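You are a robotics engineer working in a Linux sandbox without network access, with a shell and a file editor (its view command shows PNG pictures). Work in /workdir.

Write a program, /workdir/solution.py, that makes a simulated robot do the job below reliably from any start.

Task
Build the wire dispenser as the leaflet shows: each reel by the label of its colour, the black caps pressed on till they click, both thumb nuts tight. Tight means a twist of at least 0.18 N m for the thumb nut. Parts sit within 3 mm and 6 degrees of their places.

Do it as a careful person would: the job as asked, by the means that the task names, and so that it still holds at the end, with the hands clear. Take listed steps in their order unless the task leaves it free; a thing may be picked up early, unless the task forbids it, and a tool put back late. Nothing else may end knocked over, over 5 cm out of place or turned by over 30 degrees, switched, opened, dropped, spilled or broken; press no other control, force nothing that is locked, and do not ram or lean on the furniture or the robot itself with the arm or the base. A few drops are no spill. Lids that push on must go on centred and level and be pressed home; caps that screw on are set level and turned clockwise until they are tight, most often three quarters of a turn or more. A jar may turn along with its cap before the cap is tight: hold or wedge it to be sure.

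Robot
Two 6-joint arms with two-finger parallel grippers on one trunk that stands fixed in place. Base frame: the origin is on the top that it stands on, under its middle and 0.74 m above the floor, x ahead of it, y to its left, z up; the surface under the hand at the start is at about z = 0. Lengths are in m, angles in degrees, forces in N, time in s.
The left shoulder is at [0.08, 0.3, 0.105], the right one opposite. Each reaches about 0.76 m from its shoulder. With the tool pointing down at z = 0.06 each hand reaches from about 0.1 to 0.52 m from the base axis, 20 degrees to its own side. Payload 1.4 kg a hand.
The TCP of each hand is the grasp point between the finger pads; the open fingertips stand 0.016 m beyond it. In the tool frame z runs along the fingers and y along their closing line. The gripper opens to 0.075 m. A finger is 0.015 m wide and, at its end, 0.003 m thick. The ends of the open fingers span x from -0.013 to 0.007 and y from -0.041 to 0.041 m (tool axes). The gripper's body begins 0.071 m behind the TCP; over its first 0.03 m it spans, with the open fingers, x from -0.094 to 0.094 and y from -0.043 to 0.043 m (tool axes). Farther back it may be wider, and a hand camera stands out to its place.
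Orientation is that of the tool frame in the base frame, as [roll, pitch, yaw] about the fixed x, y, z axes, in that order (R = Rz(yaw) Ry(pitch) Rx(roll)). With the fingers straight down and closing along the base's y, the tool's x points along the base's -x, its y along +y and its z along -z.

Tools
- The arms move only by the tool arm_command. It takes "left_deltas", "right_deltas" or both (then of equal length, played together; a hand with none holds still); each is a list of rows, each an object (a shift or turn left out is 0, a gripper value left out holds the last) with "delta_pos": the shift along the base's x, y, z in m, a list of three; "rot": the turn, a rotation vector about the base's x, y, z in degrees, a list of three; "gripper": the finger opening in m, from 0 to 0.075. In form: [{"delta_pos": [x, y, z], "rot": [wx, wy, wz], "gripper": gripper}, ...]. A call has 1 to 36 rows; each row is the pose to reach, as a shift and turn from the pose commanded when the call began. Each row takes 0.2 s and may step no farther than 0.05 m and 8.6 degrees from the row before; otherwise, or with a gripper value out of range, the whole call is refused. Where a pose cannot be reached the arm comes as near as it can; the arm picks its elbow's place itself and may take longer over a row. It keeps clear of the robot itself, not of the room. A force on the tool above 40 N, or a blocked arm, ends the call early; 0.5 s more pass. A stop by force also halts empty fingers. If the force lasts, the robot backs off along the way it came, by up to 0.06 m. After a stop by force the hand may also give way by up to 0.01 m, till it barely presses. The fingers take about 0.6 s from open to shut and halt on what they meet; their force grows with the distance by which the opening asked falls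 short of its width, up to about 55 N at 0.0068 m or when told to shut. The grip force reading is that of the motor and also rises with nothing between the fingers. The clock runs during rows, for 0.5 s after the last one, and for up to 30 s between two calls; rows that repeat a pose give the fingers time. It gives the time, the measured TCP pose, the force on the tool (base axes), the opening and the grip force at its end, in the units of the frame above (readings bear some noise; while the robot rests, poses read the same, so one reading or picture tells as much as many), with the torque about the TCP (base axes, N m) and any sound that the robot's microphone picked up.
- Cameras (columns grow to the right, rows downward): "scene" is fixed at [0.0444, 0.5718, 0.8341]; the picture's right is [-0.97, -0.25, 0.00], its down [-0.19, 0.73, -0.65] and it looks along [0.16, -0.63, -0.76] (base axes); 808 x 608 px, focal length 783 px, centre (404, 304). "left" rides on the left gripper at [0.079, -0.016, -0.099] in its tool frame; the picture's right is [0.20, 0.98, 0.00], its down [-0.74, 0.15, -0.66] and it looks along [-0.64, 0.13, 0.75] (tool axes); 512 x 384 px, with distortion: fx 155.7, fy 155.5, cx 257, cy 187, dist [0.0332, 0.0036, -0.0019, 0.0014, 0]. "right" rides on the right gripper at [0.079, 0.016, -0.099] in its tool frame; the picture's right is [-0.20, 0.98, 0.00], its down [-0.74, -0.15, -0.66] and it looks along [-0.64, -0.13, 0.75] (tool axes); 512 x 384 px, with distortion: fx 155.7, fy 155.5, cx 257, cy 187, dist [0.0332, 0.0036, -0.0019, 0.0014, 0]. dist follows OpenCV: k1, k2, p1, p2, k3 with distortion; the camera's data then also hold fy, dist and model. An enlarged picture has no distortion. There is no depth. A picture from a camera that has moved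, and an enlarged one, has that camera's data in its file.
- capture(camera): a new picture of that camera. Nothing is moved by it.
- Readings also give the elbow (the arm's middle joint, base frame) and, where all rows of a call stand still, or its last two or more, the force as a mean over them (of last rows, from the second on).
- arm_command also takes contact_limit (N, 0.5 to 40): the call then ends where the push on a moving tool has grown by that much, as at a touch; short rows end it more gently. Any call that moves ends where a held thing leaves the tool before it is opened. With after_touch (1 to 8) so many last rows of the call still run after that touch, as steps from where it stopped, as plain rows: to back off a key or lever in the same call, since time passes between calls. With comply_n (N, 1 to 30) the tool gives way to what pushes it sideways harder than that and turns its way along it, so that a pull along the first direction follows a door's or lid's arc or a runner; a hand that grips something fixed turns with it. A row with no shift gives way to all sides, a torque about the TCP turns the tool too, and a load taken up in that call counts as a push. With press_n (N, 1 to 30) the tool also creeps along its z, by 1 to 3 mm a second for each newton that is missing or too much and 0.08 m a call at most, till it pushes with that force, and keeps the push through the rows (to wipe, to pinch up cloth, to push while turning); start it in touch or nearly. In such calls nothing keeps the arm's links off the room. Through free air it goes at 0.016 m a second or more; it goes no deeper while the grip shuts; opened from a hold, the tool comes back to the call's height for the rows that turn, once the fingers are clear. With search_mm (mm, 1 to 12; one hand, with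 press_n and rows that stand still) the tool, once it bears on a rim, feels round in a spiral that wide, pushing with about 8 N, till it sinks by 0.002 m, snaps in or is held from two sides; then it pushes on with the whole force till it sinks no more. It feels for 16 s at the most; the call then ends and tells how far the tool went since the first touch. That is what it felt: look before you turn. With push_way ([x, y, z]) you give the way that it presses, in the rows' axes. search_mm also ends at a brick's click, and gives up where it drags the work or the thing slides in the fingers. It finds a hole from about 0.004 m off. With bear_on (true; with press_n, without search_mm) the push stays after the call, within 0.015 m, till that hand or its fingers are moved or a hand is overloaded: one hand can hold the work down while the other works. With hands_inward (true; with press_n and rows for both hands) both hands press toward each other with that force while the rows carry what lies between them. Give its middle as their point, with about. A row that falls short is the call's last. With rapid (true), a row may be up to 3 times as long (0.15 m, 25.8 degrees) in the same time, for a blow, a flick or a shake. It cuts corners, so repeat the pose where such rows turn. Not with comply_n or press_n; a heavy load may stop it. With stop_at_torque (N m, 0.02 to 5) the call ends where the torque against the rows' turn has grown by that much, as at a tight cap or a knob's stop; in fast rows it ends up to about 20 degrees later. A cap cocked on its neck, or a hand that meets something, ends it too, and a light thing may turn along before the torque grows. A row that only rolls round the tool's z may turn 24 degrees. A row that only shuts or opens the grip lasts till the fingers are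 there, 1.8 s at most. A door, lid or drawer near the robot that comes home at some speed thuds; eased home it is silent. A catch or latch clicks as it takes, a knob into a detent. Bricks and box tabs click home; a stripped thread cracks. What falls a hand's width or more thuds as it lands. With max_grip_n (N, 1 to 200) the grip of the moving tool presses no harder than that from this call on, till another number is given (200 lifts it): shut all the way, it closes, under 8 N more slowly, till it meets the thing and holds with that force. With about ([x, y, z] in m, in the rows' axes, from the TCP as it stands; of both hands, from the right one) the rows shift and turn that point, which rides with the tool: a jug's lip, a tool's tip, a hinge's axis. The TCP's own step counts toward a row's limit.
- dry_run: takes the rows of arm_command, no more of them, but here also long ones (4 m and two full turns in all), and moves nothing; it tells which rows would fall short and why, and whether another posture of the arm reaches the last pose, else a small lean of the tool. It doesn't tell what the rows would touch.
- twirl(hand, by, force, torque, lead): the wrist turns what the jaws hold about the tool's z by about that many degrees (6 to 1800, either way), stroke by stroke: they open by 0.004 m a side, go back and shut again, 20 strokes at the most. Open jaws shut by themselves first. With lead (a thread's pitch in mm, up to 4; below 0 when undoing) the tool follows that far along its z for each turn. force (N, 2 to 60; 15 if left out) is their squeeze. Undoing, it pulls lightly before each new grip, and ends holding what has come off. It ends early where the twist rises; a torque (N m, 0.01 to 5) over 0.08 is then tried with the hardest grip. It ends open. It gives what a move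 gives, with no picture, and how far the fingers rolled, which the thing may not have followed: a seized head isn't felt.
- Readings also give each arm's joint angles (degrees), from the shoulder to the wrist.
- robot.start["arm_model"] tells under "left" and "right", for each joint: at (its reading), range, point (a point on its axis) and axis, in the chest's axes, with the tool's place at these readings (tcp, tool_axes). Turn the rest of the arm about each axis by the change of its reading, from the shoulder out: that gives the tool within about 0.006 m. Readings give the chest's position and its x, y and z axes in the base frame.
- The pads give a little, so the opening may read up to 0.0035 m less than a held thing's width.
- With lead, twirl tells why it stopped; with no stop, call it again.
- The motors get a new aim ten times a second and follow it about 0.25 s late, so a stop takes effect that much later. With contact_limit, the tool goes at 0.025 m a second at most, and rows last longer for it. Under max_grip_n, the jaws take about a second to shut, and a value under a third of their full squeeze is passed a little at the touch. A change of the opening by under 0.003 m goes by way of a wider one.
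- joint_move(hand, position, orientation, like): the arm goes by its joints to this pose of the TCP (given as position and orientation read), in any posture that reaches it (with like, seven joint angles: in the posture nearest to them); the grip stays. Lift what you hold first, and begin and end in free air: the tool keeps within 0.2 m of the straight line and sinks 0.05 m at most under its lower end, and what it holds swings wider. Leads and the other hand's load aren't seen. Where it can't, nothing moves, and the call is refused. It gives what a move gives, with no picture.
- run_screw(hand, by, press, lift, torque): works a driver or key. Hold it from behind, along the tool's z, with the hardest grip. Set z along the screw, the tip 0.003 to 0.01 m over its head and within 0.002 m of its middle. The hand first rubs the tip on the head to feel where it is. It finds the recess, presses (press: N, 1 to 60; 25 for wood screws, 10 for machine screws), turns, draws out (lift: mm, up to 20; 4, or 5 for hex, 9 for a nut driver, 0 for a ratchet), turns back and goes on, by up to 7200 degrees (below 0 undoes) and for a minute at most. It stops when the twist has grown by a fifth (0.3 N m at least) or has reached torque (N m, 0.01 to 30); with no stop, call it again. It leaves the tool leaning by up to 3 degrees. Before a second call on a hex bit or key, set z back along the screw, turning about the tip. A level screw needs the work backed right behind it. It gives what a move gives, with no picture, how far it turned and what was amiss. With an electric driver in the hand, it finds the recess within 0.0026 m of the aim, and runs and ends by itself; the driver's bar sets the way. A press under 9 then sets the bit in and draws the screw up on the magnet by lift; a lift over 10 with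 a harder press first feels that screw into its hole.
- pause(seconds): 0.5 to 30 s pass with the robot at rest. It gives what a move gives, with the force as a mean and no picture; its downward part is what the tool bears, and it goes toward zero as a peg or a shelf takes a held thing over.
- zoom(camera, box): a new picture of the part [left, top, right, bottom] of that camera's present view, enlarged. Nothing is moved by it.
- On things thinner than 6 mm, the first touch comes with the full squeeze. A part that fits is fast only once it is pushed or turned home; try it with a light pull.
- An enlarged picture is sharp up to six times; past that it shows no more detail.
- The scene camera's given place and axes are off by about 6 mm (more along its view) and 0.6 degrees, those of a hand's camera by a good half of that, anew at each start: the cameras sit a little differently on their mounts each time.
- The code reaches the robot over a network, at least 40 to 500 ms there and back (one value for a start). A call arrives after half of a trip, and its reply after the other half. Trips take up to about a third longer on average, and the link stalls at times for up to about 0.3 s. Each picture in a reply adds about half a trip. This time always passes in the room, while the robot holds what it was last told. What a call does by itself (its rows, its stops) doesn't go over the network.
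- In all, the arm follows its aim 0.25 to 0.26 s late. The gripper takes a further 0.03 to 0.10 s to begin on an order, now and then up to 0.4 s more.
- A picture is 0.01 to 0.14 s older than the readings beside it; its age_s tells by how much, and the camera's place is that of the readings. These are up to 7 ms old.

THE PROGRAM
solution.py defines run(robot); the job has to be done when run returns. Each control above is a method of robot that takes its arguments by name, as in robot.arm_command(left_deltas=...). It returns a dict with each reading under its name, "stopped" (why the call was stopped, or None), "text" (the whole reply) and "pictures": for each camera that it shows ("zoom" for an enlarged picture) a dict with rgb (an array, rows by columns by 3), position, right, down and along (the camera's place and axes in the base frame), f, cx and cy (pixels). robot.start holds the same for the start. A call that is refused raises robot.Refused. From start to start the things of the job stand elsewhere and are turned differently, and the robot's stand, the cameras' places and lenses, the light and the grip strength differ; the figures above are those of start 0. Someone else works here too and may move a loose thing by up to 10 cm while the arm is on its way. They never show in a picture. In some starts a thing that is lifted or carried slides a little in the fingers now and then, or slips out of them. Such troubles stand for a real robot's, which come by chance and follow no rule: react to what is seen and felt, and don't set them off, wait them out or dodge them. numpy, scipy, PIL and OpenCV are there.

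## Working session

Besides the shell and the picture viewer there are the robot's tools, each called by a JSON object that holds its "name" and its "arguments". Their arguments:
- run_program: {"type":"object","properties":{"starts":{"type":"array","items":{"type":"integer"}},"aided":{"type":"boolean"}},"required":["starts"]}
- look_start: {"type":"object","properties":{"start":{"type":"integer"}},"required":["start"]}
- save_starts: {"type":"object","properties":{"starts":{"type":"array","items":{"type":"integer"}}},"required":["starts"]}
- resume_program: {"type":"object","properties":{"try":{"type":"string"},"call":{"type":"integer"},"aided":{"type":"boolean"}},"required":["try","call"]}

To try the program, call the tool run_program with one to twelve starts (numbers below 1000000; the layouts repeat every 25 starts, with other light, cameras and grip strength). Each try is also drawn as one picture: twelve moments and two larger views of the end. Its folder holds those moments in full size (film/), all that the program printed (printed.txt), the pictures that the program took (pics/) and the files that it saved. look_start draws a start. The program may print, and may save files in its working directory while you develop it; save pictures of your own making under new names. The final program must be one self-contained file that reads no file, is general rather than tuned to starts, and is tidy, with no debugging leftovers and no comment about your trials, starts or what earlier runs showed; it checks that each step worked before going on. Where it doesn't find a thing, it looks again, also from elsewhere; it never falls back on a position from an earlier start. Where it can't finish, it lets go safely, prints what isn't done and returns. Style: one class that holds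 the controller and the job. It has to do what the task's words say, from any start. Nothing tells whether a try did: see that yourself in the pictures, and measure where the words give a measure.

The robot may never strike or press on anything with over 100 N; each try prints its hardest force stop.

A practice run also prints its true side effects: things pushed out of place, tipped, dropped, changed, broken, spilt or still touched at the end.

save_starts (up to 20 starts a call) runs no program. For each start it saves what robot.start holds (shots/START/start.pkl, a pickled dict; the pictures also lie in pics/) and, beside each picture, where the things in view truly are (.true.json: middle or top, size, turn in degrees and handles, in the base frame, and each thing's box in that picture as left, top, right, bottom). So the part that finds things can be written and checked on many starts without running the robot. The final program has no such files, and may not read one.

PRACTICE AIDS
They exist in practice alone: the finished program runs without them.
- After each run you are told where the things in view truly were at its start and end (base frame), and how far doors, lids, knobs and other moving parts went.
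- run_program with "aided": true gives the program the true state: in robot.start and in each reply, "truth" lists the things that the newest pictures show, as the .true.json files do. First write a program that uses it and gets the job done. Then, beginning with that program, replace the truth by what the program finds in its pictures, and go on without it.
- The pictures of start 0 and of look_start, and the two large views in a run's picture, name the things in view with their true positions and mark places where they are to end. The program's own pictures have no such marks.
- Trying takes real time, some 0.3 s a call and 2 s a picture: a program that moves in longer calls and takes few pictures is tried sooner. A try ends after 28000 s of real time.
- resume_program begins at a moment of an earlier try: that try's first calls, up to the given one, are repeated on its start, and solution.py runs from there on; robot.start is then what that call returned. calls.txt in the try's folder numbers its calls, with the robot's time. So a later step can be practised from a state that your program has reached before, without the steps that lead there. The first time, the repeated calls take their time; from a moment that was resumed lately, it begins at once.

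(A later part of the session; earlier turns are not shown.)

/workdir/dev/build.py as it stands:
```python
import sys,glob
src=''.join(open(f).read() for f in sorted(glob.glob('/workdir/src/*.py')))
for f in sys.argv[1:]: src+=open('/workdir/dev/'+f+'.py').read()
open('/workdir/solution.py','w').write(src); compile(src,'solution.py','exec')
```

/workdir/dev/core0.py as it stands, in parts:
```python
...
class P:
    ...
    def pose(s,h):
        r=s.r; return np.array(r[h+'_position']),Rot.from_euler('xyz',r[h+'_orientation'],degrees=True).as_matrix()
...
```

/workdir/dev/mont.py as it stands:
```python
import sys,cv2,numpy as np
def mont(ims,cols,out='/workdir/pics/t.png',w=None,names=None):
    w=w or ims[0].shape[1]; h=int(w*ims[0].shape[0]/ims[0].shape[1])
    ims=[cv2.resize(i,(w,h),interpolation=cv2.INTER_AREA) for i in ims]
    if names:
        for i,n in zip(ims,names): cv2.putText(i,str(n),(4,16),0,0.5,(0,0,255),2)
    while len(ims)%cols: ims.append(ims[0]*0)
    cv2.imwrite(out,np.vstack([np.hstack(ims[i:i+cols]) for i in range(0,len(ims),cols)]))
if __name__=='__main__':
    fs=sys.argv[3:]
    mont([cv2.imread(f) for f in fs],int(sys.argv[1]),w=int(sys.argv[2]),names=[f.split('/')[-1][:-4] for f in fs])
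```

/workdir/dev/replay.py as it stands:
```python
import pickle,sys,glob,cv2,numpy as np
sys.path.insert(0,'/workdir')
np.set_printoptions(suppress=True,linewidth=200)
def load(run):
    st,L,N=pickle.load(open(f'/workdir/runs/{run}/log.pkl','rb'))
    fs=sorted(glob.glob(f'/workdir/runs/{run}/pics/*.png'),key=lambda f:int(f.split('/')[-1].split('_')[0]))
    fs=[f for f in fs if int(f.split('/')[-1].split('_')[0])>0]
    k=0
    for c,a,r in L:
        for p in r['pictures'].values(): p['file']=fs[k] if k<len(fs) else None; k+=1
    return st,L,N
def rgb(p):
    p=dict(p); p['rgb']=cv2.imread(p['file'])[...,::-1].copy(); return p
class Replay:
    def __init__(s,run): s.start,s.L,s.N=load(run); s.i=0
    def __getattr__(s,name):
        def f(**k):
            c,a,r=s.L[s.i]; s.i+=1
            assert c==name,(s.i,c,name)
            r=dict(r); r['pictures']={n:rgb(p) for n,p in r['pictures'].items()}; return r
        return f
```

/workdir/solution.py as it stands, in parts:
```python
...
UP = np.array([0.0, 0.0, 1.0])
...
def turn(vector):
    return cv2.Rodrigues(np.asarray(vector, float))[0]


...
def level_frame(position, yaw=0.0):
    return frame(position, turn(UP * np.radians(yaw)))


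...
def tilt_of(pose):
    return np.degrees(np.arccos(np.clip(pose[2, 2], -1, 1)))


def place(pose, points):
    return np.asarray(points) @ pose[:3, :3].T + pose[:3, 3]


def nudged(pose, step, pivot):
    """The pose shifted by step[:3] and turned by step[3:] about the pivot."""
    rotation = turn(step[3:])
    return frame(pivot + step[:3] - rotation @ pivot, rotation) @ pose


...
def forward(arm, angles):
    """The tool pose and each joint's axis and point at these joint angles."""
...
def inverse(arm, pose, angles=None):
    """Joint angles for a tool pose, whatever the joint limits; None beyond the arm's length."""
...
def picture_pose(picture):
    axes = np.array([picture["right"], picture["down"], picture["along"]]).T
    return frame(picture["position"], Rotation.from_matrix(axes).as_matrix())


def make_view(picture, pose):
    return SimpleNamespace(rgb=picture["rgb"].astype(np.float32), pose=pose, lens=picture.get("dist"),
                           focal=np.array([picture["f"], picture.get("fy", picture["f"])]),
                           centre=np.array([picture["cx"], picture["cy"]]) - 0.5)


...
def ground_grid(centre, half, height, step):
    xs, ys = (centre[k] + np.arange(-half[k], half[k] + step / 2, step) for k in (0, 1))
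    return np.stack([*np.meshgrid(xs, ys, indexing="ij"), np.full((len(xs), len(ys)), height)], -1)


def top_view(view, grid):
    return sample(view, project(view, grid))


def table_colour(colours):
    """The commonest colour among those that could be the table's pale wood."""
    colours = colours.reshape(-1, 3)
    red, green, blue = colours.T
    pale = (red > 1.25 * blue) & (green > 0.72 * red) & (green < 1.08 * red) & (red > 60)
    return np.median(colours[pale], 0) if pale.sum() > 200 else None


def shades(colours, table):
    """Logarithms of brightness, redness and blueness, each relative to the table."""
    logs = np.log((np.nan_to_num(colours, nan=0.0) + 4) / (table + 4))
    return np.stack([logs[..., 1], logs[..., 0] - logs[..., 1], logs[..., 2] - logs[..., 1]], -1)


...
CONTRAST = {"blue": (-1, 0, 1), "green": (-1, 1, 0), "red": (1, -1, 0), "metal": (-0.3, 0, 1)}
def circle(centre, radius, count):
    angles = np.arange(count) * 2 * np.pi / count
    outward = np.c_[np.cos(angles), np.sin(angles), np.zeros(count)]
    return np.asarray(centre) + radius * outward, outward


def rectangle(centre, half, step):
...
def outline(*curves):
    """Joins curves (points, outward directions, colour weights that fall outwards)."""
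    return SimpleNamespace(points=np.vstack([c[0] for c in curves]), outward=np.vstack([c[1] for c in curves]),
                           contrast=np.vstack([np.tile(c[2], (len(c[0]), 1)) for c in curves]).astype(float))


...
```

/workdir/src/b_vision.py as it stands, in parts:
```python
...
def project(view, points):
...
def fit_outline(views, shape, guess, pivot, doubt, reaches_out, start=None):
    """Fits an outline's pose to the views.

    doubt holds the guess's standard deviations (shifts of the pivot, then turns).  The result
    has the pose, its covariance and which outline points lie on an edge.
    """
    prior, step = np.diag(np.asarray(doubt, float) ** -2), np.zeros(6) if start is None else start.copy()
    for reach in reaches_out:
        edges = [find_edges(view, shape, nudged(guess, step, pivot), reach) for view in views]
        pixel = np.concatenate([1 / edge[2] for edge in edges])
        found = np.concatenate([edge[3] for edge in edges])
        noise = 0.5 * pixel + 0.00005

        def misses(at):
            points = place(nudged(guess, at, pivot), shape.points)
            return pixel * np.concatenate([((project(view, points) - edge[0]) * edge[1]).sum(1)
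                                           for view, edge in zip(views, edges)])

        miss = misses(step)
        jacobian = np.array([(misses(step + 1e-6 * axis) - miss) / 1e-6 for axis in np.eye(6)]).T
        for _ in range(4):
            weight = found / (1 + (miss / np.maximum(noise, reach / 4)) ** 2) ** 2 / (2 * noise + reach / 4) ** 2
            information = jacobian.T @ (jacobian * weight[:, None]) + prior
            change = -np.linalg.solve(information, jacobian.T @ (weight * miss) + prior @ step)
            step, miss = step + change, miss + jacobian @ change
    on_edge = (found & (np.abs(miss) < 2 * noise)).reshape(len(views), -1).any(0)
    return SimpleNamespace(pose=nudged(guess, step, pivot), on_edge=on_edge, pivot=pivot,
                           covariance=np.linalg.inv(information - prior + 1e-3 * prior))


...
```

View /workdir/pics/t.png

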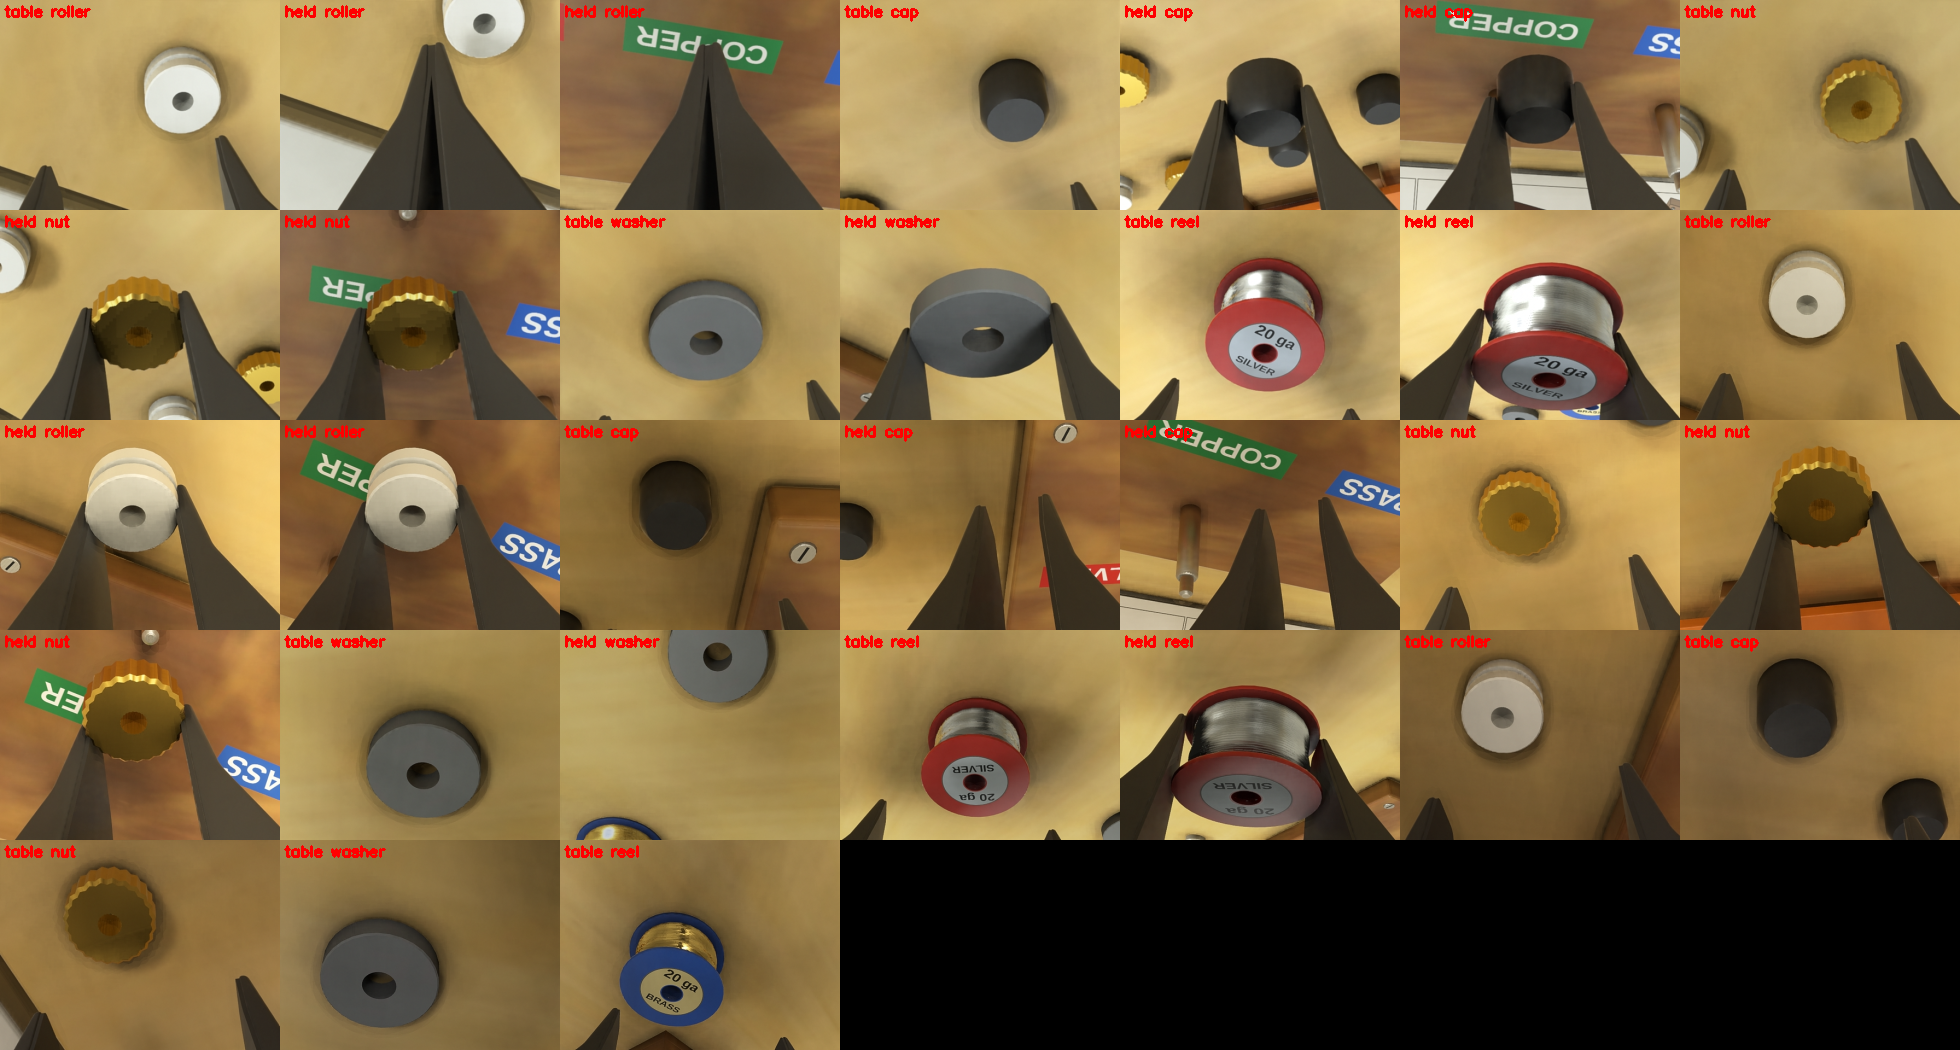

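```bash
cd /workdir && cat > src/c_parts.py <<'E'
# ---------------------------------------------------------------- finding the loose parts

def part_kind(name, radius, height, hole, shade, contrast, **more):
    """A part's frame lies in the middle of its underside; shade is the range of its colour."""
    fields = dict(length=0.0, rest=0.0, chamfer=0.0005, tip_height=0.002, holes=[(0.0, 0.0)])
    return SimpleNamespace(name=name, radius=radius, height=height, hole=hole, shade=np.array(shade).T,
                           contrast=contrast, **{**fields, **more})


GREY = (-1, 0, 1)
WASHER = part_kind("felt washer", 0.020, 0.008, 0.0057, [(-1.4, 0.1), (-0.42, -0.04), (0.26, 0.8)], GREY, tip_height=0.0015)
CAP = part_kind("black cap", 0.011, 0.016, 0.0, [(-4, -0.7), (-0.45, 0.02), (0.18, 0.9)], (-1, 0, 0.7), chamfer=0.001, tip_height=0.004)
ROLLER = part_kind("nylon roller", 0.012, 0.014, 0.0034, [(-0.35, 1.2), (-0.34, -0.02), (0.2, 0.7)], (-0.5, 0, 1))
NUT = part_kind("thumb nut", 0.0127, 0.014, 0.003, [(-1.2, 0.6), (-0.12, 0.26), (-3, -0.26)], (0.5, 0, -1), chamfer=0.001, tip_height=0.003)
GUARD = part_kind("guard", 0.017, 0.006, 0.0035, [(-1.5, 0.2), (0.28, 0.9), (-3, -0.18)], (1, -0.5, -1),
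                  length=0.156, rest=0.012, tip_height=0.0003, holes=[(0.062, 0.0), (-0.062, 0.0)])
REELS = {colour: part_kind(colour + " reel", 0.028, 0.030, 0.0057, [(-2.5, 0.6), *shade], CONTRAST[colour])
         for colour, shade in (("blue", [(-2, -0.35), (0.75, 3)]), ("green", [(-2, -0.5), (-1, 0.45)]), ("red", [(0.55, 3), (0.05, 1)]))}


def rim(kind, height, inset=0.0, step=0.002):
    if kind.length:
        return rectangle((0, 0, height), (kind.length / 2 - inset, kind.radius - inset), 2 * step)
    return circle((0, 0, height), kind.radius - inset, max(int(2 * np.pi * kind.radius / step), 16))


def likeness(kind, colours, table):
    """How well each colour suits the part, from 0 to 1."""
    shade, softness = shades(colours, table), np.array([0.3, 0.1, 0.14])
    margin = np.minimum(shade - kind.shade[0], kind.shade[1] - shade) / softness
    return (np.clip(0.5 + margin, 0, 1).prod(-1) * np.isfinite(colours[..., 0])).astype(np.float32)


def spot_parts(view, table, kind, centre, half, floor, step=0.002):
    """Places where a silhouette of the part's shape and colour stands on the floor, best first."""
    pad = int((max(kind.radius, kind.length / 2) + 0.012) / step)
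    grids = [ground_grid(centre, np.add(half, pad * step), floor + z, step) for z in (0, kind.height)]
    bottom, top = (likeness(kind, top_view(view, grid), table) for grid in grids)
    spots = grids[0][pad:-pad, pad:-pad]
    away = spots[..., :2] - view.pose[:2, 3]

    def at(image, offset):
        row, column = pad + np.round(offset[:2] / step).astype(int)
        return image[row:row + spots.shape[0], column:column + spots.shape[1]]

    scores = []
    yaws = np.arange(0, 180, 3) if kind.length else [0]
    for yaw in yaws if top.max() > 0.5 else []:
        points, outward = (v @ turn(UP * np.radians(yaw)).T for v in rim(kind, 0, step=0.006))
        total = 0
        for point, normal in zip(points, outward):
            inside = at(top, point - 0.0025 * normal) + at(top, point - 0.33 * kind.radius * normal)
            beyond = point + 0.003 * normal
            total += inside / 2 * (1 - np.where(away @ normal[:2] > 0, at(top, beyond), at(bottom, beyond)))
        scores.append(total / len(points))
    found, best = [], np.max(scores, 0) if scores else np.zeros(1)
    while best.max() > 0.4 and len(found) < 8:
        cell = np.unravel_index(best.argmax(), best.shape)
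        yaw = yaws[np.argmax([score[cell] for score in scores])]
        found.append(SimpleNamespace(kind=kind, score=best[cell], pose=level_frame(spots[cell], yaw)))
        best[np.linalg.norm(spots - spots[cell], axis=-1) < max(1.8 * kind.radius, kind.length / 2)] = 0
    return found


def part_outline(kind, pose, camera, hidden=None):
    """The part's edges that the camera sees, leaving out those that hidden(points) marks."""
    eye, curves = place(np.linalg.inv(pose), camera), []
    for height, side in ((kind.height - kind.chamfer, 1), (kind.chamfer, -1)):
        points, outward = rim(kind, height, step=0.0015)
        seen = side * ((points - eye) * outward).sum(1) > 0.1 * np.linalg.norm(eye[:2])
        curves.append((points[seen], outward[seen], kind.contrast))
    if kind.hole:
        curves += [(*circle((x, y, kind.height), kind.hole, 16), (0, 0, 0)) for x, y in kind.holes]
    shape = outline(*curves)
    keep = slice(None) if hidden is None else ~hidden(place(pose, shape.points))
    return SimpleNamespace(**{name: values[keep] for name, values in vars(shape).items()})

E
cat > dev/t14.py <<'E'
import sys; sys.path.insert(0,'/workdir/dev')
from replay import *
import solution as S, json, time
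T=pickle.load(open('dev/layouts.pkl','rb'))
K={'washer':S.WASHER,'cap':S.CAP,'nylon':S.ROLLER,'nut':S.NUT,'guard':S.GUARD,**S.REELS}
t0=time.time()
for n in range(0,25):
    st=pickle.load(open(f'shots/{n}/start.pkl','rb')); p=st['pictures']['scene']; v=S.make_view(p,S.picture_pose(p))
    tr=json.load(open(f'shots/{n}/pics/000_scene.true.json'))['things']
    table=S.table_colour(S.top_view(v,S.ground_grid((0.3,0),(.2,.35),0,.005))); line=''
    for key,k in K.items():
        F=S.spot_parts(v,table,k,(.38,-.08),(.32,.6),k.rest,step=.002 if not k.length else .004)
        true=[np.array(t['centre'][:2]) for t in tr if key in t['name'] and 'peg' not in t['name']]
        allt=[np.array(t['centre'][:2]) for t in T[n] if key in t['name']]
        line+=f' {key}[{len(true)}]'
        for f in F:
            ok=any(np.linalg.norm(f.pose[:2,3]-c)<.04 for c in allt)
            line+=f' {f.score*100:.0f}'+('' if ok else f'!({f.pose[0,3]:.2f},{f.pose[1,3]:.2f})')
    print(n,line)
print(time.time()-t0)
E
python3 dev/build.py && python3 dev/t14.py
```

```text
0  washer[3] 100 85 69 62!(0.53,0.20) 62 61!(0.06,0.26) 60!(0.52,0.16) 58!(0.54,-0.48) cap[3] 90 88 86 83!(0.49,-0.64) 71!(0.46,-0.63) 71!(0.07,-0.47) 70!(0.47,-0.40) 69!(0.57,0.29) nylon[3] 100 100 95 91!(0.55,-0.50) 78!(0.52,-0.50) 72!(0.14,-0.05) 69!(0.64,-0.50) 67!(0.54,-0.35) nut[2] 98 98 guard[1] 58 blue[1] 43 green[1] red[1] 86
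1  washer[3] 100 100 99 57!(0.61,0.49) 56!(0.51,-0.09) 52!(0.07,-0.39) 52!(0.57,-0.40) 51!(0.56,-0.16) cap[3] 81 79!(0.63,-0.22) 73 69!(0.49,0.49) 68!(0.50,0.40) 65!(0.49,-0.16) 65!(0.62,-0.04) 63!(0.36,-0.05) nylon[2] 100 100 86!(0.58,0.50) 81!(0.20,0.12) 81!(0.22,0.16) 74!(0.24,0.45) 72!(0.70,0.49) 69!(0.53,-0.07) nut[2] 78 77!(0.37,0.51) 75 66!(0.42,0.51) 52!(0.21,0.40) guard[1] 64 blue[1] 60 green[1] 60 red[1] 57
2  washer[3] 100 100 100 56!(0.50,0.41) 52!(0.07,0.29) 51!(0.09,-0.55) 51!(0.65,0.49) 50!(0.59,0.26) cap[3] 98 82 71!(0.65,0.49) 67!(0.44,0.41) 66!(0.11,0.32) 65!(0.27,-0.61) 63!(0.58,-0.40) 62!(0.37,0.44) nylon[3] 100 100 78 68!(0.54,-0.27) 68!(0.30,0.32) 67!(0.65,0.47) 67!(0.54,-0.29) 66!(0.15,-0.02) nut[2] 88 76!(0.36,0.19) 73!(0.41,0.19) 71!(0.36,0.24) guard[1] 72 blue[1] 72 green[1] 81 red[1] 76
3  washer[3] 100 100 100 57!(0.62,-0.58) 55!(0.55,0.31) 55!(0.33,0.44) 53!(0.13,0.27) 53!(0.68,-0.47) cap[3] 83 81 76 68!(0.53,-0.59) 67!(0.53,-0.41) 62!(0.55,0.30) 62!(0.58,-0.27) 62!(0.44,0.25) nylon[3] 100 100 100 81!(0.54,0.32) 72!(0.53,-0.15) 71!(0.59,-0.63) 67!(0.53,-0.01) 66!(0.62,0.16) nut[2] 85 64!(0.38,0.27) 62!(0.43,0.27) 60!(0.38,0.32) 53 guard[1] 60 blue[1] 70 green[1] red[1] 78
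4  washer[3] 100 100 100 56!(0.31,-0.60) 53!(0.56,0.25) 52!(0.70,0.06) 50!(0.54,-0.20) 50!(0.07,-0.31) cap[3] 83 75!(0.48,0.28) 73!(0.47,0.37) 72 72 71!(0.25,-0.59) 69!(0.57,-0.25) 69!(0.25,-0.63) nylon[3] 100 100 78!(0.25,-0.61) 70!(0.54,0.39) 65!(0.61,-0.14) 64!(0.53,0.03) 63!(0.53,-0.04) 62!(0.53,-0.13) nut[2] 99 73 guard[1] blue[1] 62 green[1] 78 red[1] 72
5  washer[3] 100 100 100 72!(0.32,-0.56) 65!(0.40,0.35) 61!(0.51,0.33) 53!(0.29,-0.63) 53!(0.13,-0.64) cap[3] 95 93 86 69!(0.14,-0.41) 68!(0.12,-0.64) 68!(0.22,0.46) 68!(0.22,0.39) 65!(0.48,0.29) nylon[3] 100 100 100 78!(0.33,0.47) 70!(0.54,-0.16) 69!(0.22,0.36) 69!(0.55,-0.13) 68!(0.55,-0.20) nut[2] 96 95 59!(0.43,0.30) 58!(0.38,0.30) guard[1] 85 blue[1] 92 green[1] 85 red[1] 73
6  washer[3] 100 100 100 66!(0.52,-0.38) 61!(0.42,-0.40) 61!(0.52,0.31) 58!(0.59,-0.33) 57!(0.42,0.32) cap[3] 87!(0.70,0.43) 86 83 79 69!(0.70,-0.58) 69!(0.24,0.42) 68!(0.70,0.41) 66!(0.42,-0.40) nylon[3] 100 100 100 71!(0.54,-0.04) 69!(0.38,-0.45) 68!(0.62,-0.21) 68!(0.54,0.12) 67!(0.62,-0.04) nut[2] 99 95 guard[1] 66 blue[1] green[1] 45 red[1] 80
7  washer[3] 100 100 100 77!(0.38,0.39) 61!(0.49,0.37) 61!(0.06,-0.62) 57!(0.28,-0.57) 56!(0.20,-0.56) cap[3] 93 89 87 73!(0.56,-0.25) 69!(0.20,0.51) 66!(0.22,-0.60) 61!(0.50,0.32) 61!(0.20,0.44) nylon[3] 100 100 100 70!(0.53,-0.13) 67!(0.70,0.50) 67!(0.32,0.44) 66!(0.60,-0.14) 66!(0.53,-0.11) nut[2] 97 94 73!(0.36,0.31) 70!(0.42,0.31) 64!(0.36,0.36) 41!(0.69,0.52) guard[1] 49 blue[1] 83 green[1] 77 red[1] 74
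8  washer[3] 100 100 100 66 63!(0.51,0.33) 63!(0.50,-0.56) 62!(0.52,-0.36) 57!(0.58,-0.31) cap[3] 96 89 86 84!(0.69,-0.51) 74!(0.67,0.47) 70!(0.25,-0.41) 69!(0.23,0.44) 67!(0.25,-0.48) nylon[3] 100 100 100 75!(0.63,-0.16) 72!(0.14,-0.51) 71!(0.63,-0.13) 70!(0.55,-0.13) 69!(0.37,0.46) nut[1] 99 64!(0.42,0.38) guard[1] blue[1] 90 green[1] 90 red[1] 59
9  washer[3] 100 100 100 59!(0.61,-0.33) 56!(0.52,0.47) 54!(0.44,0.43) 52!(0.49,-0.36) 52!(0.57,-0.36) cap[3] 87 79 79!(0.23,-0.64) 75!(0.70,-0.15) 74 72!(0.56,-0.28) 70!(0.40,-0.48) 66!(0.45,-0.41) nylon[3] 100 100 100 71!(0.52,0.48) 70!(0.60,-0.19) 69!(0.34,-0.56) 68!(0.44,0.43) 67!(0.56,-0.56) nut[2] 95 46 guard[1] blue[1] green[1] 83 red[1] 90
10  washer[3] 100 100 59!(0.50,-0.33) 54 50!(0.26,-0.65) 50!(0.32,0.52) 49!(0.57,0.27) 46!(0.64,-0.45) cap[3] 87 82 80 72!(0.41,-0.34) 71!(0.40,0.31) 70!(0.24,0.40) 67!(0.48,-0.29) 67!(0.56,-0.15) nylon[3] 100 69!(0.52,-0.02) 67!(0.59,-0.20) 67!(0.52,-0.04) 65!(0.52,-0.09) 64!(0.60,-0.04) 64!(0.31,0.22) 61!(0.59,-0.08) nut[2] 97 63 guard[1] blue[1] 54 green[1] 59 red[1] 66
11  washer[3] 100 100 100 66!(0.39,0.31) 63!(0.49,-0.38) 58!(0.57,-0.50) 58!(0.57,-0.35) 57!(0.38,-0.41) cap[3] 88 85 84 70!(0.19,0.40) 69!(0.18,-0.54) 67!(0.68,0.02) 66!(0.20,0.32) 63!(0.46,0.26) nylon[3] 100 100 100 75!(0.32,-0.50) 69!(0.53,0.47) 67!(0.52,-0.02) 65!(0.59,-0.05) 65!(0.59,-0.22) nut[2] 57 guard[1] blue[1] 61 green[1] 48 red[1] 75
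12  washer[3] 100 100 88 69!(0.67,-0.48) 67!(0.59,-0.34) 62!(0.52,-0.39) 62!(0.51,0.29) 56!(0.42,-0.42) cap[3] 94!(0.66,0.38) 86 84 82 75!(0.66,0.35) 74!(0.22,0.38) 70!(0.23,-0.48) 69!(0.22,0.31) nylon[3] 100 100 100 74!(0.62,-0.05) 70!(0.55,-0.03) 67!(0.54,0.11) 66!(0.62,-0.07) 65!(0.25,0.17) nut[2] 95 53!(0.42,0.43) 52 50!(0.36,0.48) guard[1] 52 blue[1] 84 green[1] red[1] 90
13  washer[3] 100 100 91 67!(0.38,0.36) 66!(0.47,-0.34) 64!(0.48,0.35) 62!(0.37,-0.35) 61!(0.10,-0.62) cap[3] 91!(0.60,-0.49) 90 89 86!(0.68,0.07) 83 82!(0.63,0.50) 72!(0.44,0.29) 72!(0.63,0.48) nylon[3] 100 100 100 71!(0.51,-0.00) 70!(0.28,-0.47) 69!(0.59,-0.01) 69!(0.51,-0.06) 68!(0.22,-0.64) nut[2] 98 79 guard[1] 72 blue[1] 82 green[1] 93 red[1] 48
14  washer[3] 100 100 100 62!(0.53,-0.36) 62!(0.55,-0.43) 60!(0.53,0.32) 59!(0.55,0.44) 54!(0.59,-0.31) cap[3] 89 88 88 69!(0.69,-0.54) 68!(0.27,0.41) 67!(0.42,-0.38) 66!(0.43,0.32) 66!(0.58,-0.24) nylon[2] 100 72!(0.63,-0.14) 70!(0.54,-0.11) 68!(0.54,-0.32) 66!(0.54,0.02) 66!(0.33,0.51) 65!(0.55,0.45) 64!(0.31,0.48) nut[2] 100 99 guard[1] 46 blue[1] 77 green[1] 73 red[1] 91
15  washer[3] 100 100 100 61!(0.50,0.38) 59!(0.11,-0.60) 55!(0.30,-0.55) 50!(0.64,0.48) 50!(0.21,-0.66) cap[3] 89 69!(0.37,-0.66) 68!(0.46,0.31) 66!(0.28,0.44) 66!(0.25,0.43) 65!(0.45,0.39) 65!(0.30,-0.55) 63!(0.58,-0.39) nylon[3] 100 100 71!(0.62,-0.29) 71!(0.54,-0.28) 68!(0.54,-0.13) 67!(0.61,-0.31) 66!(0.62,-0.45) 65!(0.54,-0.26) nut[2] 100 90 63!(0.37,0.19) 63!(0.37,0.24) 62!(0.42,0.19) 45!(0.70,0.40) guard[1] 87 blue[1] 91 green[1] 96 red[1] 86
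16  washer[3] 100 100 100 63!(0.55,0.30) 60!(0.48,0.33) 59!(0.50,0.39) 55!(0.32,0.42) 53!(0.11,0.32) cap[3] 98 90 90 87!(0.63,-0.32) 74!(0.29,-0.32) 74!(0.63,-0.30) 69!(0.21,0.50) 69!(0.63,-0.28) nylon[2] 100 100 81!(0.55,-0.21) 78!(0.44,0.41) 78!(0.62,-0.22) 76!(0.54,0.51) 75!(0.19,0.10) 70!(0.54,0.30) nut[2] 97 93 68!(0.37,0.29) 65!(0.42,0.29) 56!(0.37,0.34) guard[1] 70 blue[1] 84 green[1] 89 red[1] 86
17  washer[3] 100 100 100 67!(0.62,-0.59) 57!(0.64,-0.56) 56!(0.65,-0.47) 53!(0.44,0.15) 52!(0.44,0.24) cap[3] 85 76 75!(0.55,0.11) 74!(0.63,-0.23) 74 73!(0.53,-0.40) 68!(0.58,-0.34) 67!(0.53,-0.59) nylon[3] 100 98 88!(0.65,-0.49) 81 75!(0.52,-0.37) 75!(0.53,-0.22) 74!(0.31,0.12) 69!(0.15,0.23) nut[2] 82 70 62!(0.42,0.28) 62!(0.37,0.28) 61!(0.37,0.33) guard[1] 91 blue[1] 71 green[1] red[1] 78
18  washer[3] 100 100 100 56!(0.51,0.22) 52!(0.70,-0.56) 52!(0.06,-0.02) 52!(0.66,-0.60) 51!(0.64,-0.48) cap[3] 86 85 83 80!(0.66,-0.21) 79!(0.59,0.06) 73!(0.63,0.11) 71!(0.59,0.18) 70!(0.55,-0.39) nylon[3] 100 100 100 76!(0.69,-0.43) 75!(0.55,-0.58) 73!(0.17,0.06) 72!(0.55,-0.20) 70!(0.54,-0.30) nut[1] 88 59!(0.38,0.29) 52!(0.43,0.29) 49!(0.31,0.06) guard[1] 79 blue[1] 54 green[1] 79 red[1] 72
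19  washer[3] 100 100 100 67!(0.39,0.32) 60!(0.50,-0.37) 59!(0.64,-0.44) 59!(0.69,-0.42) 54!(0.08,0.38) cap[3] 81 80 77 75!(0.70,-0.41) 74!(0.61,0.40) 71!(0.58,-0.19) 68!(0.68,0.32) 66!(0.20,0.40) nylon[3] 100 99 65!(0.62,-0.26) 63!(0.54,-0.06) 62!(0.62,-0.23) 62!(0.61,-0.09) 62!(0.22,-0.40) 60!(0.54,0.08) nut[2] 98 94 guard[1] blue[1] green[1] 71 red[1] 75
20  washer[3] 100 100 80 65!(0.42,-0.41) 62!(0.52,-0.39) 58!(0.69,-0.45) 56!(0.57,-0.33) 54!(0.66,0.32) cap[3] 93!(0.65,0.41) 86 82 80 71!(0.58,-0.20) 68!(0.20,0.40) 67!(0.25,-0.46) 65!(0.25,-0.53) nylon[3] 100 100 69!(0.40,-0.49) 67!(0.34,0.10) 66!(0.53,0.06) 66!(0.62,-0.09) 66!(0.62,-0.26) 65!(0.53,-0.08) nut[2] 100 85 guard[1] 47 blue[1] 84 green[1] 63 red[1] 77
21  washer[3] 100 100 100 76!(0.41,0.37) 69!(0.09,-0.21) 63!(0.41,-0.34) 61!(0.52,0.36) 57!(0.51,-0.33) cap[3] 99 97 92 68!(0.48,-0.28) 66!(0.11,-0.28) 65!(0.22,0.42) 65!(0.10,-0.26) 63!(0.22,0.50) nylon[3] 100 100 100 72!(0.55,0.03) 69!(0.55,-0.03) 69!(0.55,0.05) 68!(0.28,0.21) 66!(0.22,-0.47) nut[2] 97 87 guard[1] 62 blue[1] green[1] 64 red[1] 83
22  washer[3] 100 100 100 62!(0.38,0.34) 62!(0.49,-0.35) 60!(0.49,0.33) 60!(0.39,-0.37) 52!(0.63,-0.41) cap[3] 96 83 79!(0.61,-0.52) 71!(0.60,0.47) 69!(0.18,0.45) 66!(0.21,-0.39) 64!(0.45,0.38) 64!(0.47,-0.31) nylon[3] 100 100 69!(0.55,-0.10) 68!(0.55,-0.15) 63!(0.61,-0.14) 62!(0.17,0.35) 62!(0.30,0.45) 62!(0.62,-0.10) nut[2] 98 91 guard[1] 41!(0.44,-0.29) blue[1] 60 green[1] 74 red[1] 74
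23  washer[3] 100 100 100 78!(0.38,0.38) 69!(0.08,-0.22) 64!(0.38,-0.32) 62!(0.49,0.36) 61!(0.56,0.31) cap[3] 99 75!(0.61,-0.41) 73!(0.19,0.51) 70 70!(0.69,0.06) 66!(0.19,0.43) 64!(0.48,0.31) 64!(0.50,0.31) nylon[3] 100 98 71!(0.54,-0.03) 68!(0.70,0.52) 65!(0.62,-0.19) 62!(0.54,-0.09) 59!(0.62,-0.22) 59!(0.54,-0.01) nut[2] 86 80 guard[1] blue[1] 85 green[1] 83 red[1] 62
24  washer[3] 100 100 100 59!(0.52,0.40) 56!(0.10,-0.58) 52!(0.29,-0.53) 52!(0.30,0.47) 52!(0.20,-0.57) cap[3] 86 81 80!(0.35,-0.64) 75!(0.27,0.46) 72!(0.29,-0.66) 67!(0.59,-0.39) 61!(0.13,0.33) 61!(0.41,0.42) nylon[3] 100 72!(0.62,-0.28) 70!(0.54,-0.28) 69!(0.11,-0.28) 69!(0.63,-0.44) 69!(0.54,-0.19) 68!(0.54,-0.12) 68!(0.28,-0.68) nut[2] 73 71!(0.38,0.21) 70!(0.42,0.21) 63!(0.37,0.26) 51 guard[1] 76 blue[1] 76 green[1] 73 red[1] 80
68.69535517692566
```

```bash
cd /workdir && cat > dev/t15.py <<'E'
import sys; sys.path.insert(0,'/workdir/dev')
from replay import *
import solution as S
for n in (1,7,8,21):
    st,L,N=load(f'007_start{n}')
    P=[(i,c,a,list(r['pictures'].values())[0]) for i,(c,a,r) in enumerate(L) if r['pictures']]
    tab={}
    for i,c,a,p in P:
        if c=='capture' and a['camera'] not in tab:
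            v=S.make_view(rgb(p),S.picture_pose(p)); ctr=(.3,0) if a['camera']=='scene' else p['position']
            tab[a['camera']]=S.table_colour(S.top_view(v,S.ground_grid(ctr,(.2,.3),0,.004)))
    print(n,tab)
    for x in N[1:]:
        if x['what']!='table': continue
        im=rgb(list(L[x['call']-1][2]['pictures'].values())[0])['rgb'].astype(np.float32); im=cv2.blur(im,(5,5))
        sh=S.shades(im,tab[x['hand']]).reshape(-1,3)
        m=(abs(sh[:,1])<.2)&(sh[:,2]<.2)&(sh[:,2]>-.4); s=sh[m]
        q=np.percentile(s[:,0],[1,10,50,95]); out=''
        for l in q:
            k=abs(s[:,0]-l)<.03; out+=str(np.median(s[k],0).round(2))
        c=S.shades(im[170:230,220:290],tab[x['hand']]).reshape(-1,3)
        print('  ',x['name'],x['hand'],out,'| centre',np.median(c,0).round(2))
E
python3 dev/t15.py
```

```text
1 {'scene': array([145.27734, 115.71875,  66.00781], dtype=float32), 'left': array([174.66797, 143.32031,  85.42578], dtype=float32), 'right': array([156.94922, 122.4375 ,  69.8125 ], dtype=float32)}
   roller right [-1.04  0.11 -0.11][-0.66  0.02 -0.03][-0.3   0.02 -0.02][-0.14  0.02 -0.06] | centre [-0.24  0.01 -0.01]
   cap right [-1.49 -0.03  0.15][-0.31  0.    0.03][-0.16 -0.    0.03][ 0.07 -0.   -0.05] | centre [-0.98 -0.17  0.45]
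   nut right [-1.04 -0.04  0.17][-0.31  0.01 -0.03][-0.07  0.   -0.02][ 0.   -0.01  0.  ] | centre [-0.64  0.05 -0.44]
   washer left [-0.87  0.    0.02][-0.51  0.02 -0.06][-0.3 -0.  -0. ][-0.12 -0.02  0.04] | centre [-0.69 -0.15  0.4 ]
   reel left [-0.9   0.    0.07][-0.42  0.02 -0.04][-0.2   0.01 -0.03][-0.06 -0.01 -0.01] | centre [-0.54 -0.01 -0.09]
7 {'scene': array([151.     , 147.07227,  99.9375 ], dtype=float32), 'left': array([218.34619, 189.50879, 121.90039], dtype=float32), 'right': array([178.20508 , 150.97559 ,  93.350586], dtype=float32)}
   roller right [-0.92 -0.04  0.16][-0.11  0.01 -0.03][ 0.1  -0.01 -0.01][ 0.21 -0.03  0.01] | centre [ 0.05 -0.   -0.01]
   cap right [-1.29 -0.03  0.16][-0.05 -0.02  0.07][ 0.12 -0.02  0.06][ 0.15 -0.03  0.07] | centre [-0.22 -0.04  0.13]
   nut right [-0.97 -0.01  0.05][-0.24 -0.    0.02][ 0.   -0.01 -0.02][ 0.12 -0.04  0.06] | centre [-0.21  0.   -0.01]
   washer right [-0.63 -0.02  0.11][-0.12  0.01 -0.05][ 0.05 -0.   -0.01][ 0.14 -0.02 -0.02] | centre [-0.31 -0.19  0.46]
   reel left [-1.24 -0.01  0.13][-0.39  0.03 -0.01][-0.16  0.01  0.  ][ 0.15 -0.03  0.03] | centre [-1.02  0.77  0.37]
8 {'scene': array([213.40771, 171.15625,  99.2334 ], dtype=float32), 'left': array([186.07031, 161.     ,  95.31641], dtype=float32), 'right': array([202.42969 , 165.29883 ,  91.049805], dtype=float32)}
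   roller right [-1.1   0.    0.13][-0.4   0.05 -0.08][-0.24  0.03 -0.03][ 0.01 -0.02  0.01] | centre [ 0.14 -0.15  0.44]
   cap right [-1.83  0.03  0.07][-1.06  0.09 -0.1 ][-0.53  0.05 -0.06][-0.25  0.03 -0.01] | centre [-1.46 -0.11  0.39]
   nut right [-1.06  0.02  0.12][-0.21  0.04 -0.04][-0.1   0.04 -0.03][ 0.07  0.   -0.01] | centre [-0.63  0.08 -0.46]
   washer left [-1.24  0.06 -0.04][-0.37  0.04 -0.04][-0.2   0.04 -0.06][ 0.01 -0.01  0.04] | centre [-0.57 -0.15  0.44]
   reel left [-1.31  0.03  0.08][-0.43  0.05 -0.02][-0.12  0.04 -0.  ][ 0.09 -0.01  0.02] | centre [-1.29  0.96  0.33]
21 {'scene': array([177.9414 , 150.55176,  93.66797], dtype=float32), 'left': array([184.85938, 153.20898,  92.5    ], dtype=float32), 'right': array([122.875   , 106.0625  ,  63.472656], dtype=float32)}
   roller right [-0.72 -0.02 -0.05][ 0.13 -0.01 -0.02][ 0.21 -0.02  0.02][ 0.28 -0.02  0.01] | centre [ 0.58 -0.19  0.45]
   cap right [-0.83 -0.   -0.01][-0.4   0.16 -0.08][ 0.08 -0.01 -0.01][ 0.32 -0.04  0.05] | centre [-1.01 -0.2   0.47]
   nut right [-1.04 -0.02  0.13][-0.52 -0.02  0.  ][ 0.1  -0.01 -0.01][ 0.19 -0.02  0.01] | centre [-0.51  0.03 -0.46]
   washer left [-0.93 -0.03  0.12][-0.39  0.   -0.03][-0.22 -0.   -0.03][-0.12 -0.    0.02] | centre [-0.52 -0.2   0.47]
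   reel left [-1.19  0.19 -0.12][-0.46  0.03  0.02][-0.12 -0.   -0.  ][ 0.07 -0.01  0.01] | centre [-0.75  0.44  0.43]
```

```bash
cd /workdir && python3 - <<'E'
p='src/c_parts.py'; s=open(p).read()
s=s.replace('''GREY = (-1, 0, 1)
''','''GREY = (-1, 0, 1)
BARE_TABLE = np.array([(-1.3, 0.6), (-0.11, 0.14), (-0.22, 0.2)]).T
ANY_WOOD = np.array([(-2.2, 0.6), (-0.11, 0.55), (-0.25, 0.28)]).T
''')
s=s.replace('''def likeness(kind, colours, table):
    """How well each colour suits the part, from 0 to 1."""
    shade, softness = shades(colours, table), np.array([0.3, 0.1, 0.14])
    margin = np.minimum(shade - kind.shade[0], kind.shade[1] - shade) / softness
''','''def likeness(limits, colours, table):
    """How well each colour lies within the limits of shade, from 0 to 1."""
    shade, softness = shades(colours, table), np.array([0.3, 0.1, 0.14])
    margin = np.minimum(shade - limits[0], limits[1] - shade) / softness
''')
s=s.replace('''    bottom, top = (likeness(kind, top_view(view, grid), table) for grid in grids)
''','''    layers = [top_view(view, grid) for grid in grids]
    alike = [likeness(kind.shade, colours, table) for colours in layers]
    ground = BARE_TABLE if floor == kind.rest else ANY_WOOD
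    bottom, top = ((1 - like) * (0.6 + 0.4 * likeness(ground, colours, table)) for like, colours in zip(alike, layers))
''')
s=s.replace("if top.max() > 0.5 else","if alike[1].max() > 0.5 else")
s=s.replace("inside = at(top, point - 0.0025 * normal) + at(top, point - 0.33 * kind.radius * normal)","inside = at(alike[1], point - 0.0025 * normal) + at(alike[1], point - 0.33 * kind.radius * normal)")
s=s.replace("(1 - np.where(away @ normal[:2] > 0, at(top, beyond), at(bottom, beyond)))","np.where(away @ normal[:2] > 0, at(top, beyond), at(bottom, beyond))")
s=s.replace("len(found) < 8","len(found) < 6")
s+='''
def fit_part(views, kind, guess, doubt, hidden=None, reach=0.003):
    """Fits a part's pose; the result's share tells how much of its outline is truly there."""
    pivot, step = place(guess, (0, 0, kind.height / 2)), np.zeros(6)
    for reaches_out in ((reach, reach, 0.6 * reach), (0.0012, 0.0008, 0.0006)):
        shape = part_outline(kind, nudged(guess, step, pivot), views[0].pose[:3, 3], hidden)
        fit = fit_outline(views, shape, guess, pivot, doubt, reaches_out, step)
        step = fit.step
    fit.share = fit.on_edge.mean()
    return fit

'''
open(p,'w').write(s)
p='src/b_vision.py'; s=open(p).read()
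s=s.replace("on_edge=on_edge, pivot=pivot,","on_edge=on_edge, step=step,")
open(p,'w').write(s)
E
python3 dev/build.py
cat >> dev/t11.py <<'E'
    CAL=globals().setdefault('CAL',{}); CAL[n]=(B,A,arms)
pickle.dump(CAL,open('dev/cal007.pkl','wb'))
E
python3 dev/t11.py >/dev/null
cat > dev/draw.py <<'E'
import numpy as np,cv2,sys
sys.path.insert(0,'/workdir')
import solution as S
def overlay(view,shape,fit,scale=2):
    im=cv2.resize(np.nan_to_num(view.rgb)[...,::-1].astype(np.uint8),None,fx=scale,fy=scale,interpolation=cv2.INTER_CUBIC)
    px=S.project(view,S.place(fit.pose,shape.points))
    on=fit.on_edge if len(fit.on_edge)==len(px) else np.ones(len(px),bool)
    for p,o in zip(px,on): cv2.circle(im,tuple(np.round(((p+.5)*scale-.5)*16).astype(int).tolist()),30,(0,255,0) if o else (0,0,255),-1,cv2.LINE_AA,4)
    return im
E
cat > dev/t16.py <<'E'
import sys; sys.path.insert(0,'/workdir/dev')
from replay import *
import solution as S
from draw import overlay
from mont import mont
CAL=pickle.load(open('dev/cal007.pkl','rb'))
K={'washer':S.WASHER,'cap':S.CAP,'roller':S.ROLLER,'nut':S.NUT,'reel':S.REELS['red']}
ims=[]
for n in (21,7,8,1):
    st,L,N=load(f'007_start{n}'); B,A,arms=CAL[n]; tab={}
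    for c,a,r in L:
        if c=='capture' and a['camera'] not in tab:
            p=r['pictures'][a['camera']]; v=S.make_view(rgb(p),S.picture_pose(p))
            tab[a['camera']]=S.table_colour(S.top_view(v,S.ground_grid(p['position'],(.2,.3),0,.004)))
    for x in N[1:]:
        if x['what']=='held': continue
        h=x['hand']; p=list(L[x['call']-1][2]['pictures'].values())[0]; k=K[x['name']]
        if n==1 and x['name']=='reel': k=S.REELS['blue']
        rep=S.picture_pose(p)@np.linalg.inv(arms[h].given_mount); q=S.inverse(arms[h],rep)
        tool=S.forward(arms[h],q+A[h][0])[0]; v=S.make_view(rgb(p),tool@A[h][1])
        F=S.spot_parts(v,tab[h],k,x['c'],(.03,.03),0,step=.001)
        if not F: print(n,x['what'],x['name'],'none'); continue
        f=S.fit_part([v],k,F[0].pose,[.005,.005,.005,1e-4,1e-4,1e-4])
        f2=S.fit_part([v],k,f.pose,[.005,.005,.005,.1,.1,1e-4],reach=.001)
        print(n,x['what'],x['name'],h,round(F[0].score,2),round(f.share,2),(f.pose[:3,3]*1e3).round(1),((f.pose-F[0].pose)[:3,3]*1e3).round(1),(np.sqrt(np.diag(f.covariance))[:3]*1e3).round(2),'tilt',round(S.tilt_of(f2.pose),1))
        if n in(21,7) and x['what']=='table': ims.append(overlay(v,S.part_outline(k,f.pose,v.pose[:3,3]),f)[80:680,212:812])
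mont(ims,5,w=400)
E
python3 dev/t16.py
```

```text
21 table roller right 1.0 0.97 [ 314.4 -312.5   -2. ] [ 3.4  0.5 -2. ] [0.36 0.16 0.71] tilt 1.2
21 down roller right 1.0 0.95 [ 313.9 -314.    -2.1] [ 4.9 -1.  -2.1] [0.32 0.14 0.47] tilt 1.2
21 table cap right 1.0 0.67 [ 259.7 -127.9   -2.3] [ 4.7  3.1 -2.3] [0.57 0.36 0.85] tilt 0.9
21 down cap right 0.95 0.65 [ 257.8 -128.7   -0.5] [ 3.8  2.3 -0.5] [0.67 0.42 0.73] tilt 1.1
21 table nut right 1.0 0.54 [ 439.1 -342.9   -1.7] [ 2.1  1.1 -1.7] [0.9  0.37 1.62] tilt 1.1
21 down nut right 1.0 0.34 [ 436.2 -343.8    0.8] [0.2 1.2 0.8] [0.97 0.42 1.25] tilt 0.8
21 table washer left 1.0 1.0 [338.7 292.1  -2.4] [ 5.7  1.1 -2.4] [0.31 0.08 0.35] tilt 0.6
21 down washer left 1.0 1.0 [338.1 292.   -1.4] [ 5.1  1.  -1.4] [0.34 0.09 0.28] tilt 0.6
21 table reel left 1.0 0.9 [256.1 207.6  -1.6] [ 2.1 -0.4 -1.6] [0.17 0.09 0.22] tilt 0.4
21 down reel left 0.74 0.9 [255.  208.3  -0.8] [ 2.   0.3 -0.8] [0.19 0.11 0.15] tilt 0.7
7 table roller right 1.0 1.0 [ 244.9 -512.6   -0.8] [ 2.9 -1.6 -0.8] [0.24 0.32 0.72] tilt 0.9
7 down roller right 0.85 0.75 [ 242.6 -508.1   -6.2] [ 3.6 -3.1 -6.2] [0.26 0.32 0.72] tilt 2.7
7 table cap right 0.59 0.11 [ 267.5 -351.8    1. ] [1.5 0.2 1. ] [14.75  5.2  14.41] tilt 0.2
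7 down cap right 0.92 0.63 [ 273.5 -352.5   -1.7] [ 4.5 -0.5 -1.7] [0.63 0.3  0.55] tilt 1.1
7 table nut right 1.0 0.54 [ 300.2 -438.    -1. ] [ 3.2  0.  -1. ] [0.95 0.58 1.77] tilt 1.0
7 down nut right 0.99 0.44 [ 299.3 -446.    -3.9] [ 3.3 -1.  -3.9] [0.59 0.44 0.98] tilt 2.7
7 table washer right 1.0 1.0 [ 180.7 -104.3   -0.5] [ 2.7  2.7 -0.5] [0.21 0.26 0.34] tilt 0.4
7 down washer right 1.0 1.0 [ 180.5 -105.3    0. ] [2.5 2.7 0. ] [0.23 0.3  0.29] tilt 0.7
7 table reel left 0.66 0.93 [226.  159.9   4.1] [-2.  -0.1  4.1] [0.15 0.11 0.2 ] tilt 0.2
7 down reel left 0.58 0.86 [225.4 160.8   1.7] [-1.6 -0.2  1.7] [0.18 0.12 0.15] tilt 0.8
8 table roller right 1.0 1.0 [ 213.4 -186.4   -0.7] [ 2.4  1.6 -0.7] [0.33 0.16 0.72] tilt 0.5
8 down roller right 1.0 0.97 [ 212.6 -186.8   -0.6] [ 2.6  1.2 -0.6] [0.3  0.15 0.48] tilt 0.6
8 table cap right 1.0 0.6 [ 283.4 -246.2   -2.7] [ 2.4 -0.2 -2.7] [0.7  0.17 0.94] tilt 1.2
8 down cap right 0.9 0.57 [ 277.7 -247.7   -6.3] [ 6.7  0.3 -6.3] [0.92 0.16 1.14] tilt 0.8
8 table nut right 1.0 0.48 [ 373.4 -343.6    0.1] [ 3.4 -0.6  0.1] [1.   0.48 1.85] tilt 2.6
8 down nut right 0.97 0.42 [ 372.9 -343.5   -0.8] [ 0.9 -2.5 -0.8] [1.27 0.61 1.74] tilt 1.9
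8 table washer left 1.0 0.99 [240.4 232.6   1.5] [1.4 0.6 1.5] [0.33 0.11 0.42] tilt 0.4
8 down washer left 1.0 0.99 [240.4 232.6   1.6] [1.4 1.6 1.6] [0.32 0.11 0.42] tilt 0.5
8 table reel left 0.7 0.91 [137.5  91.8   1.9] [-0.5  1.8  1.9] [0.13 0.2  0.23] tilt 0.2
8 down reel none
1 table roller right 1.0 0.97 [ 399.4 -169.2   -2.6] [ 3.4  0.8 -2.6] [0.33 0.08 0.68] tilt 0.8
1 down roller right 0.97 0.95 [ 398.4 -168.7   -1.9] [ 2.4 -0.7 -1.9] [0.3  0.08 0.43] tilt 0.6
1 table cap right 1.0 0.67 [ 262.8 -203.3   -1.1] [ 2.8  0.7 -1.1] [0.55 0.2  0.79] tilt 0.7
1 down cap right 1.0 0.71 [ 260.5 -203.     1.3] [1.5 0.  1.3] [0.59 0.21 0.61] tilt 0.9
1 table nut right 1.0 0.48 [ 216.  -346.8    0. ] [3.  0.2 0. ] [0.44 0.31 1.01] tilt 1.6
1 down nut right 0.83 0.42 [ 216.  -346.9   -0.7] [ 1.  -3.9 -0.7] [0.59 0.44 0.99] tilt 1.2
1 table washer left 1.0 1.0 [264.4 290.9  -0.1] [ 2.4  0.9 -0.1] [0.33 0.08 0.4 ] tilt 0.6
1 down washer left 1.0 1.0 [264.4 290.9  -0.1] [ 2.4  0.9 -0.1] [0.33 0.08 0.4 ] tilt 0.6
1 table reel left 1.0 0.93 [244.2 423.5   1.1] [-0.8 -0.5  1.1] [0.18 0.15 0.24] tilt 1.3
1 down reel none
```

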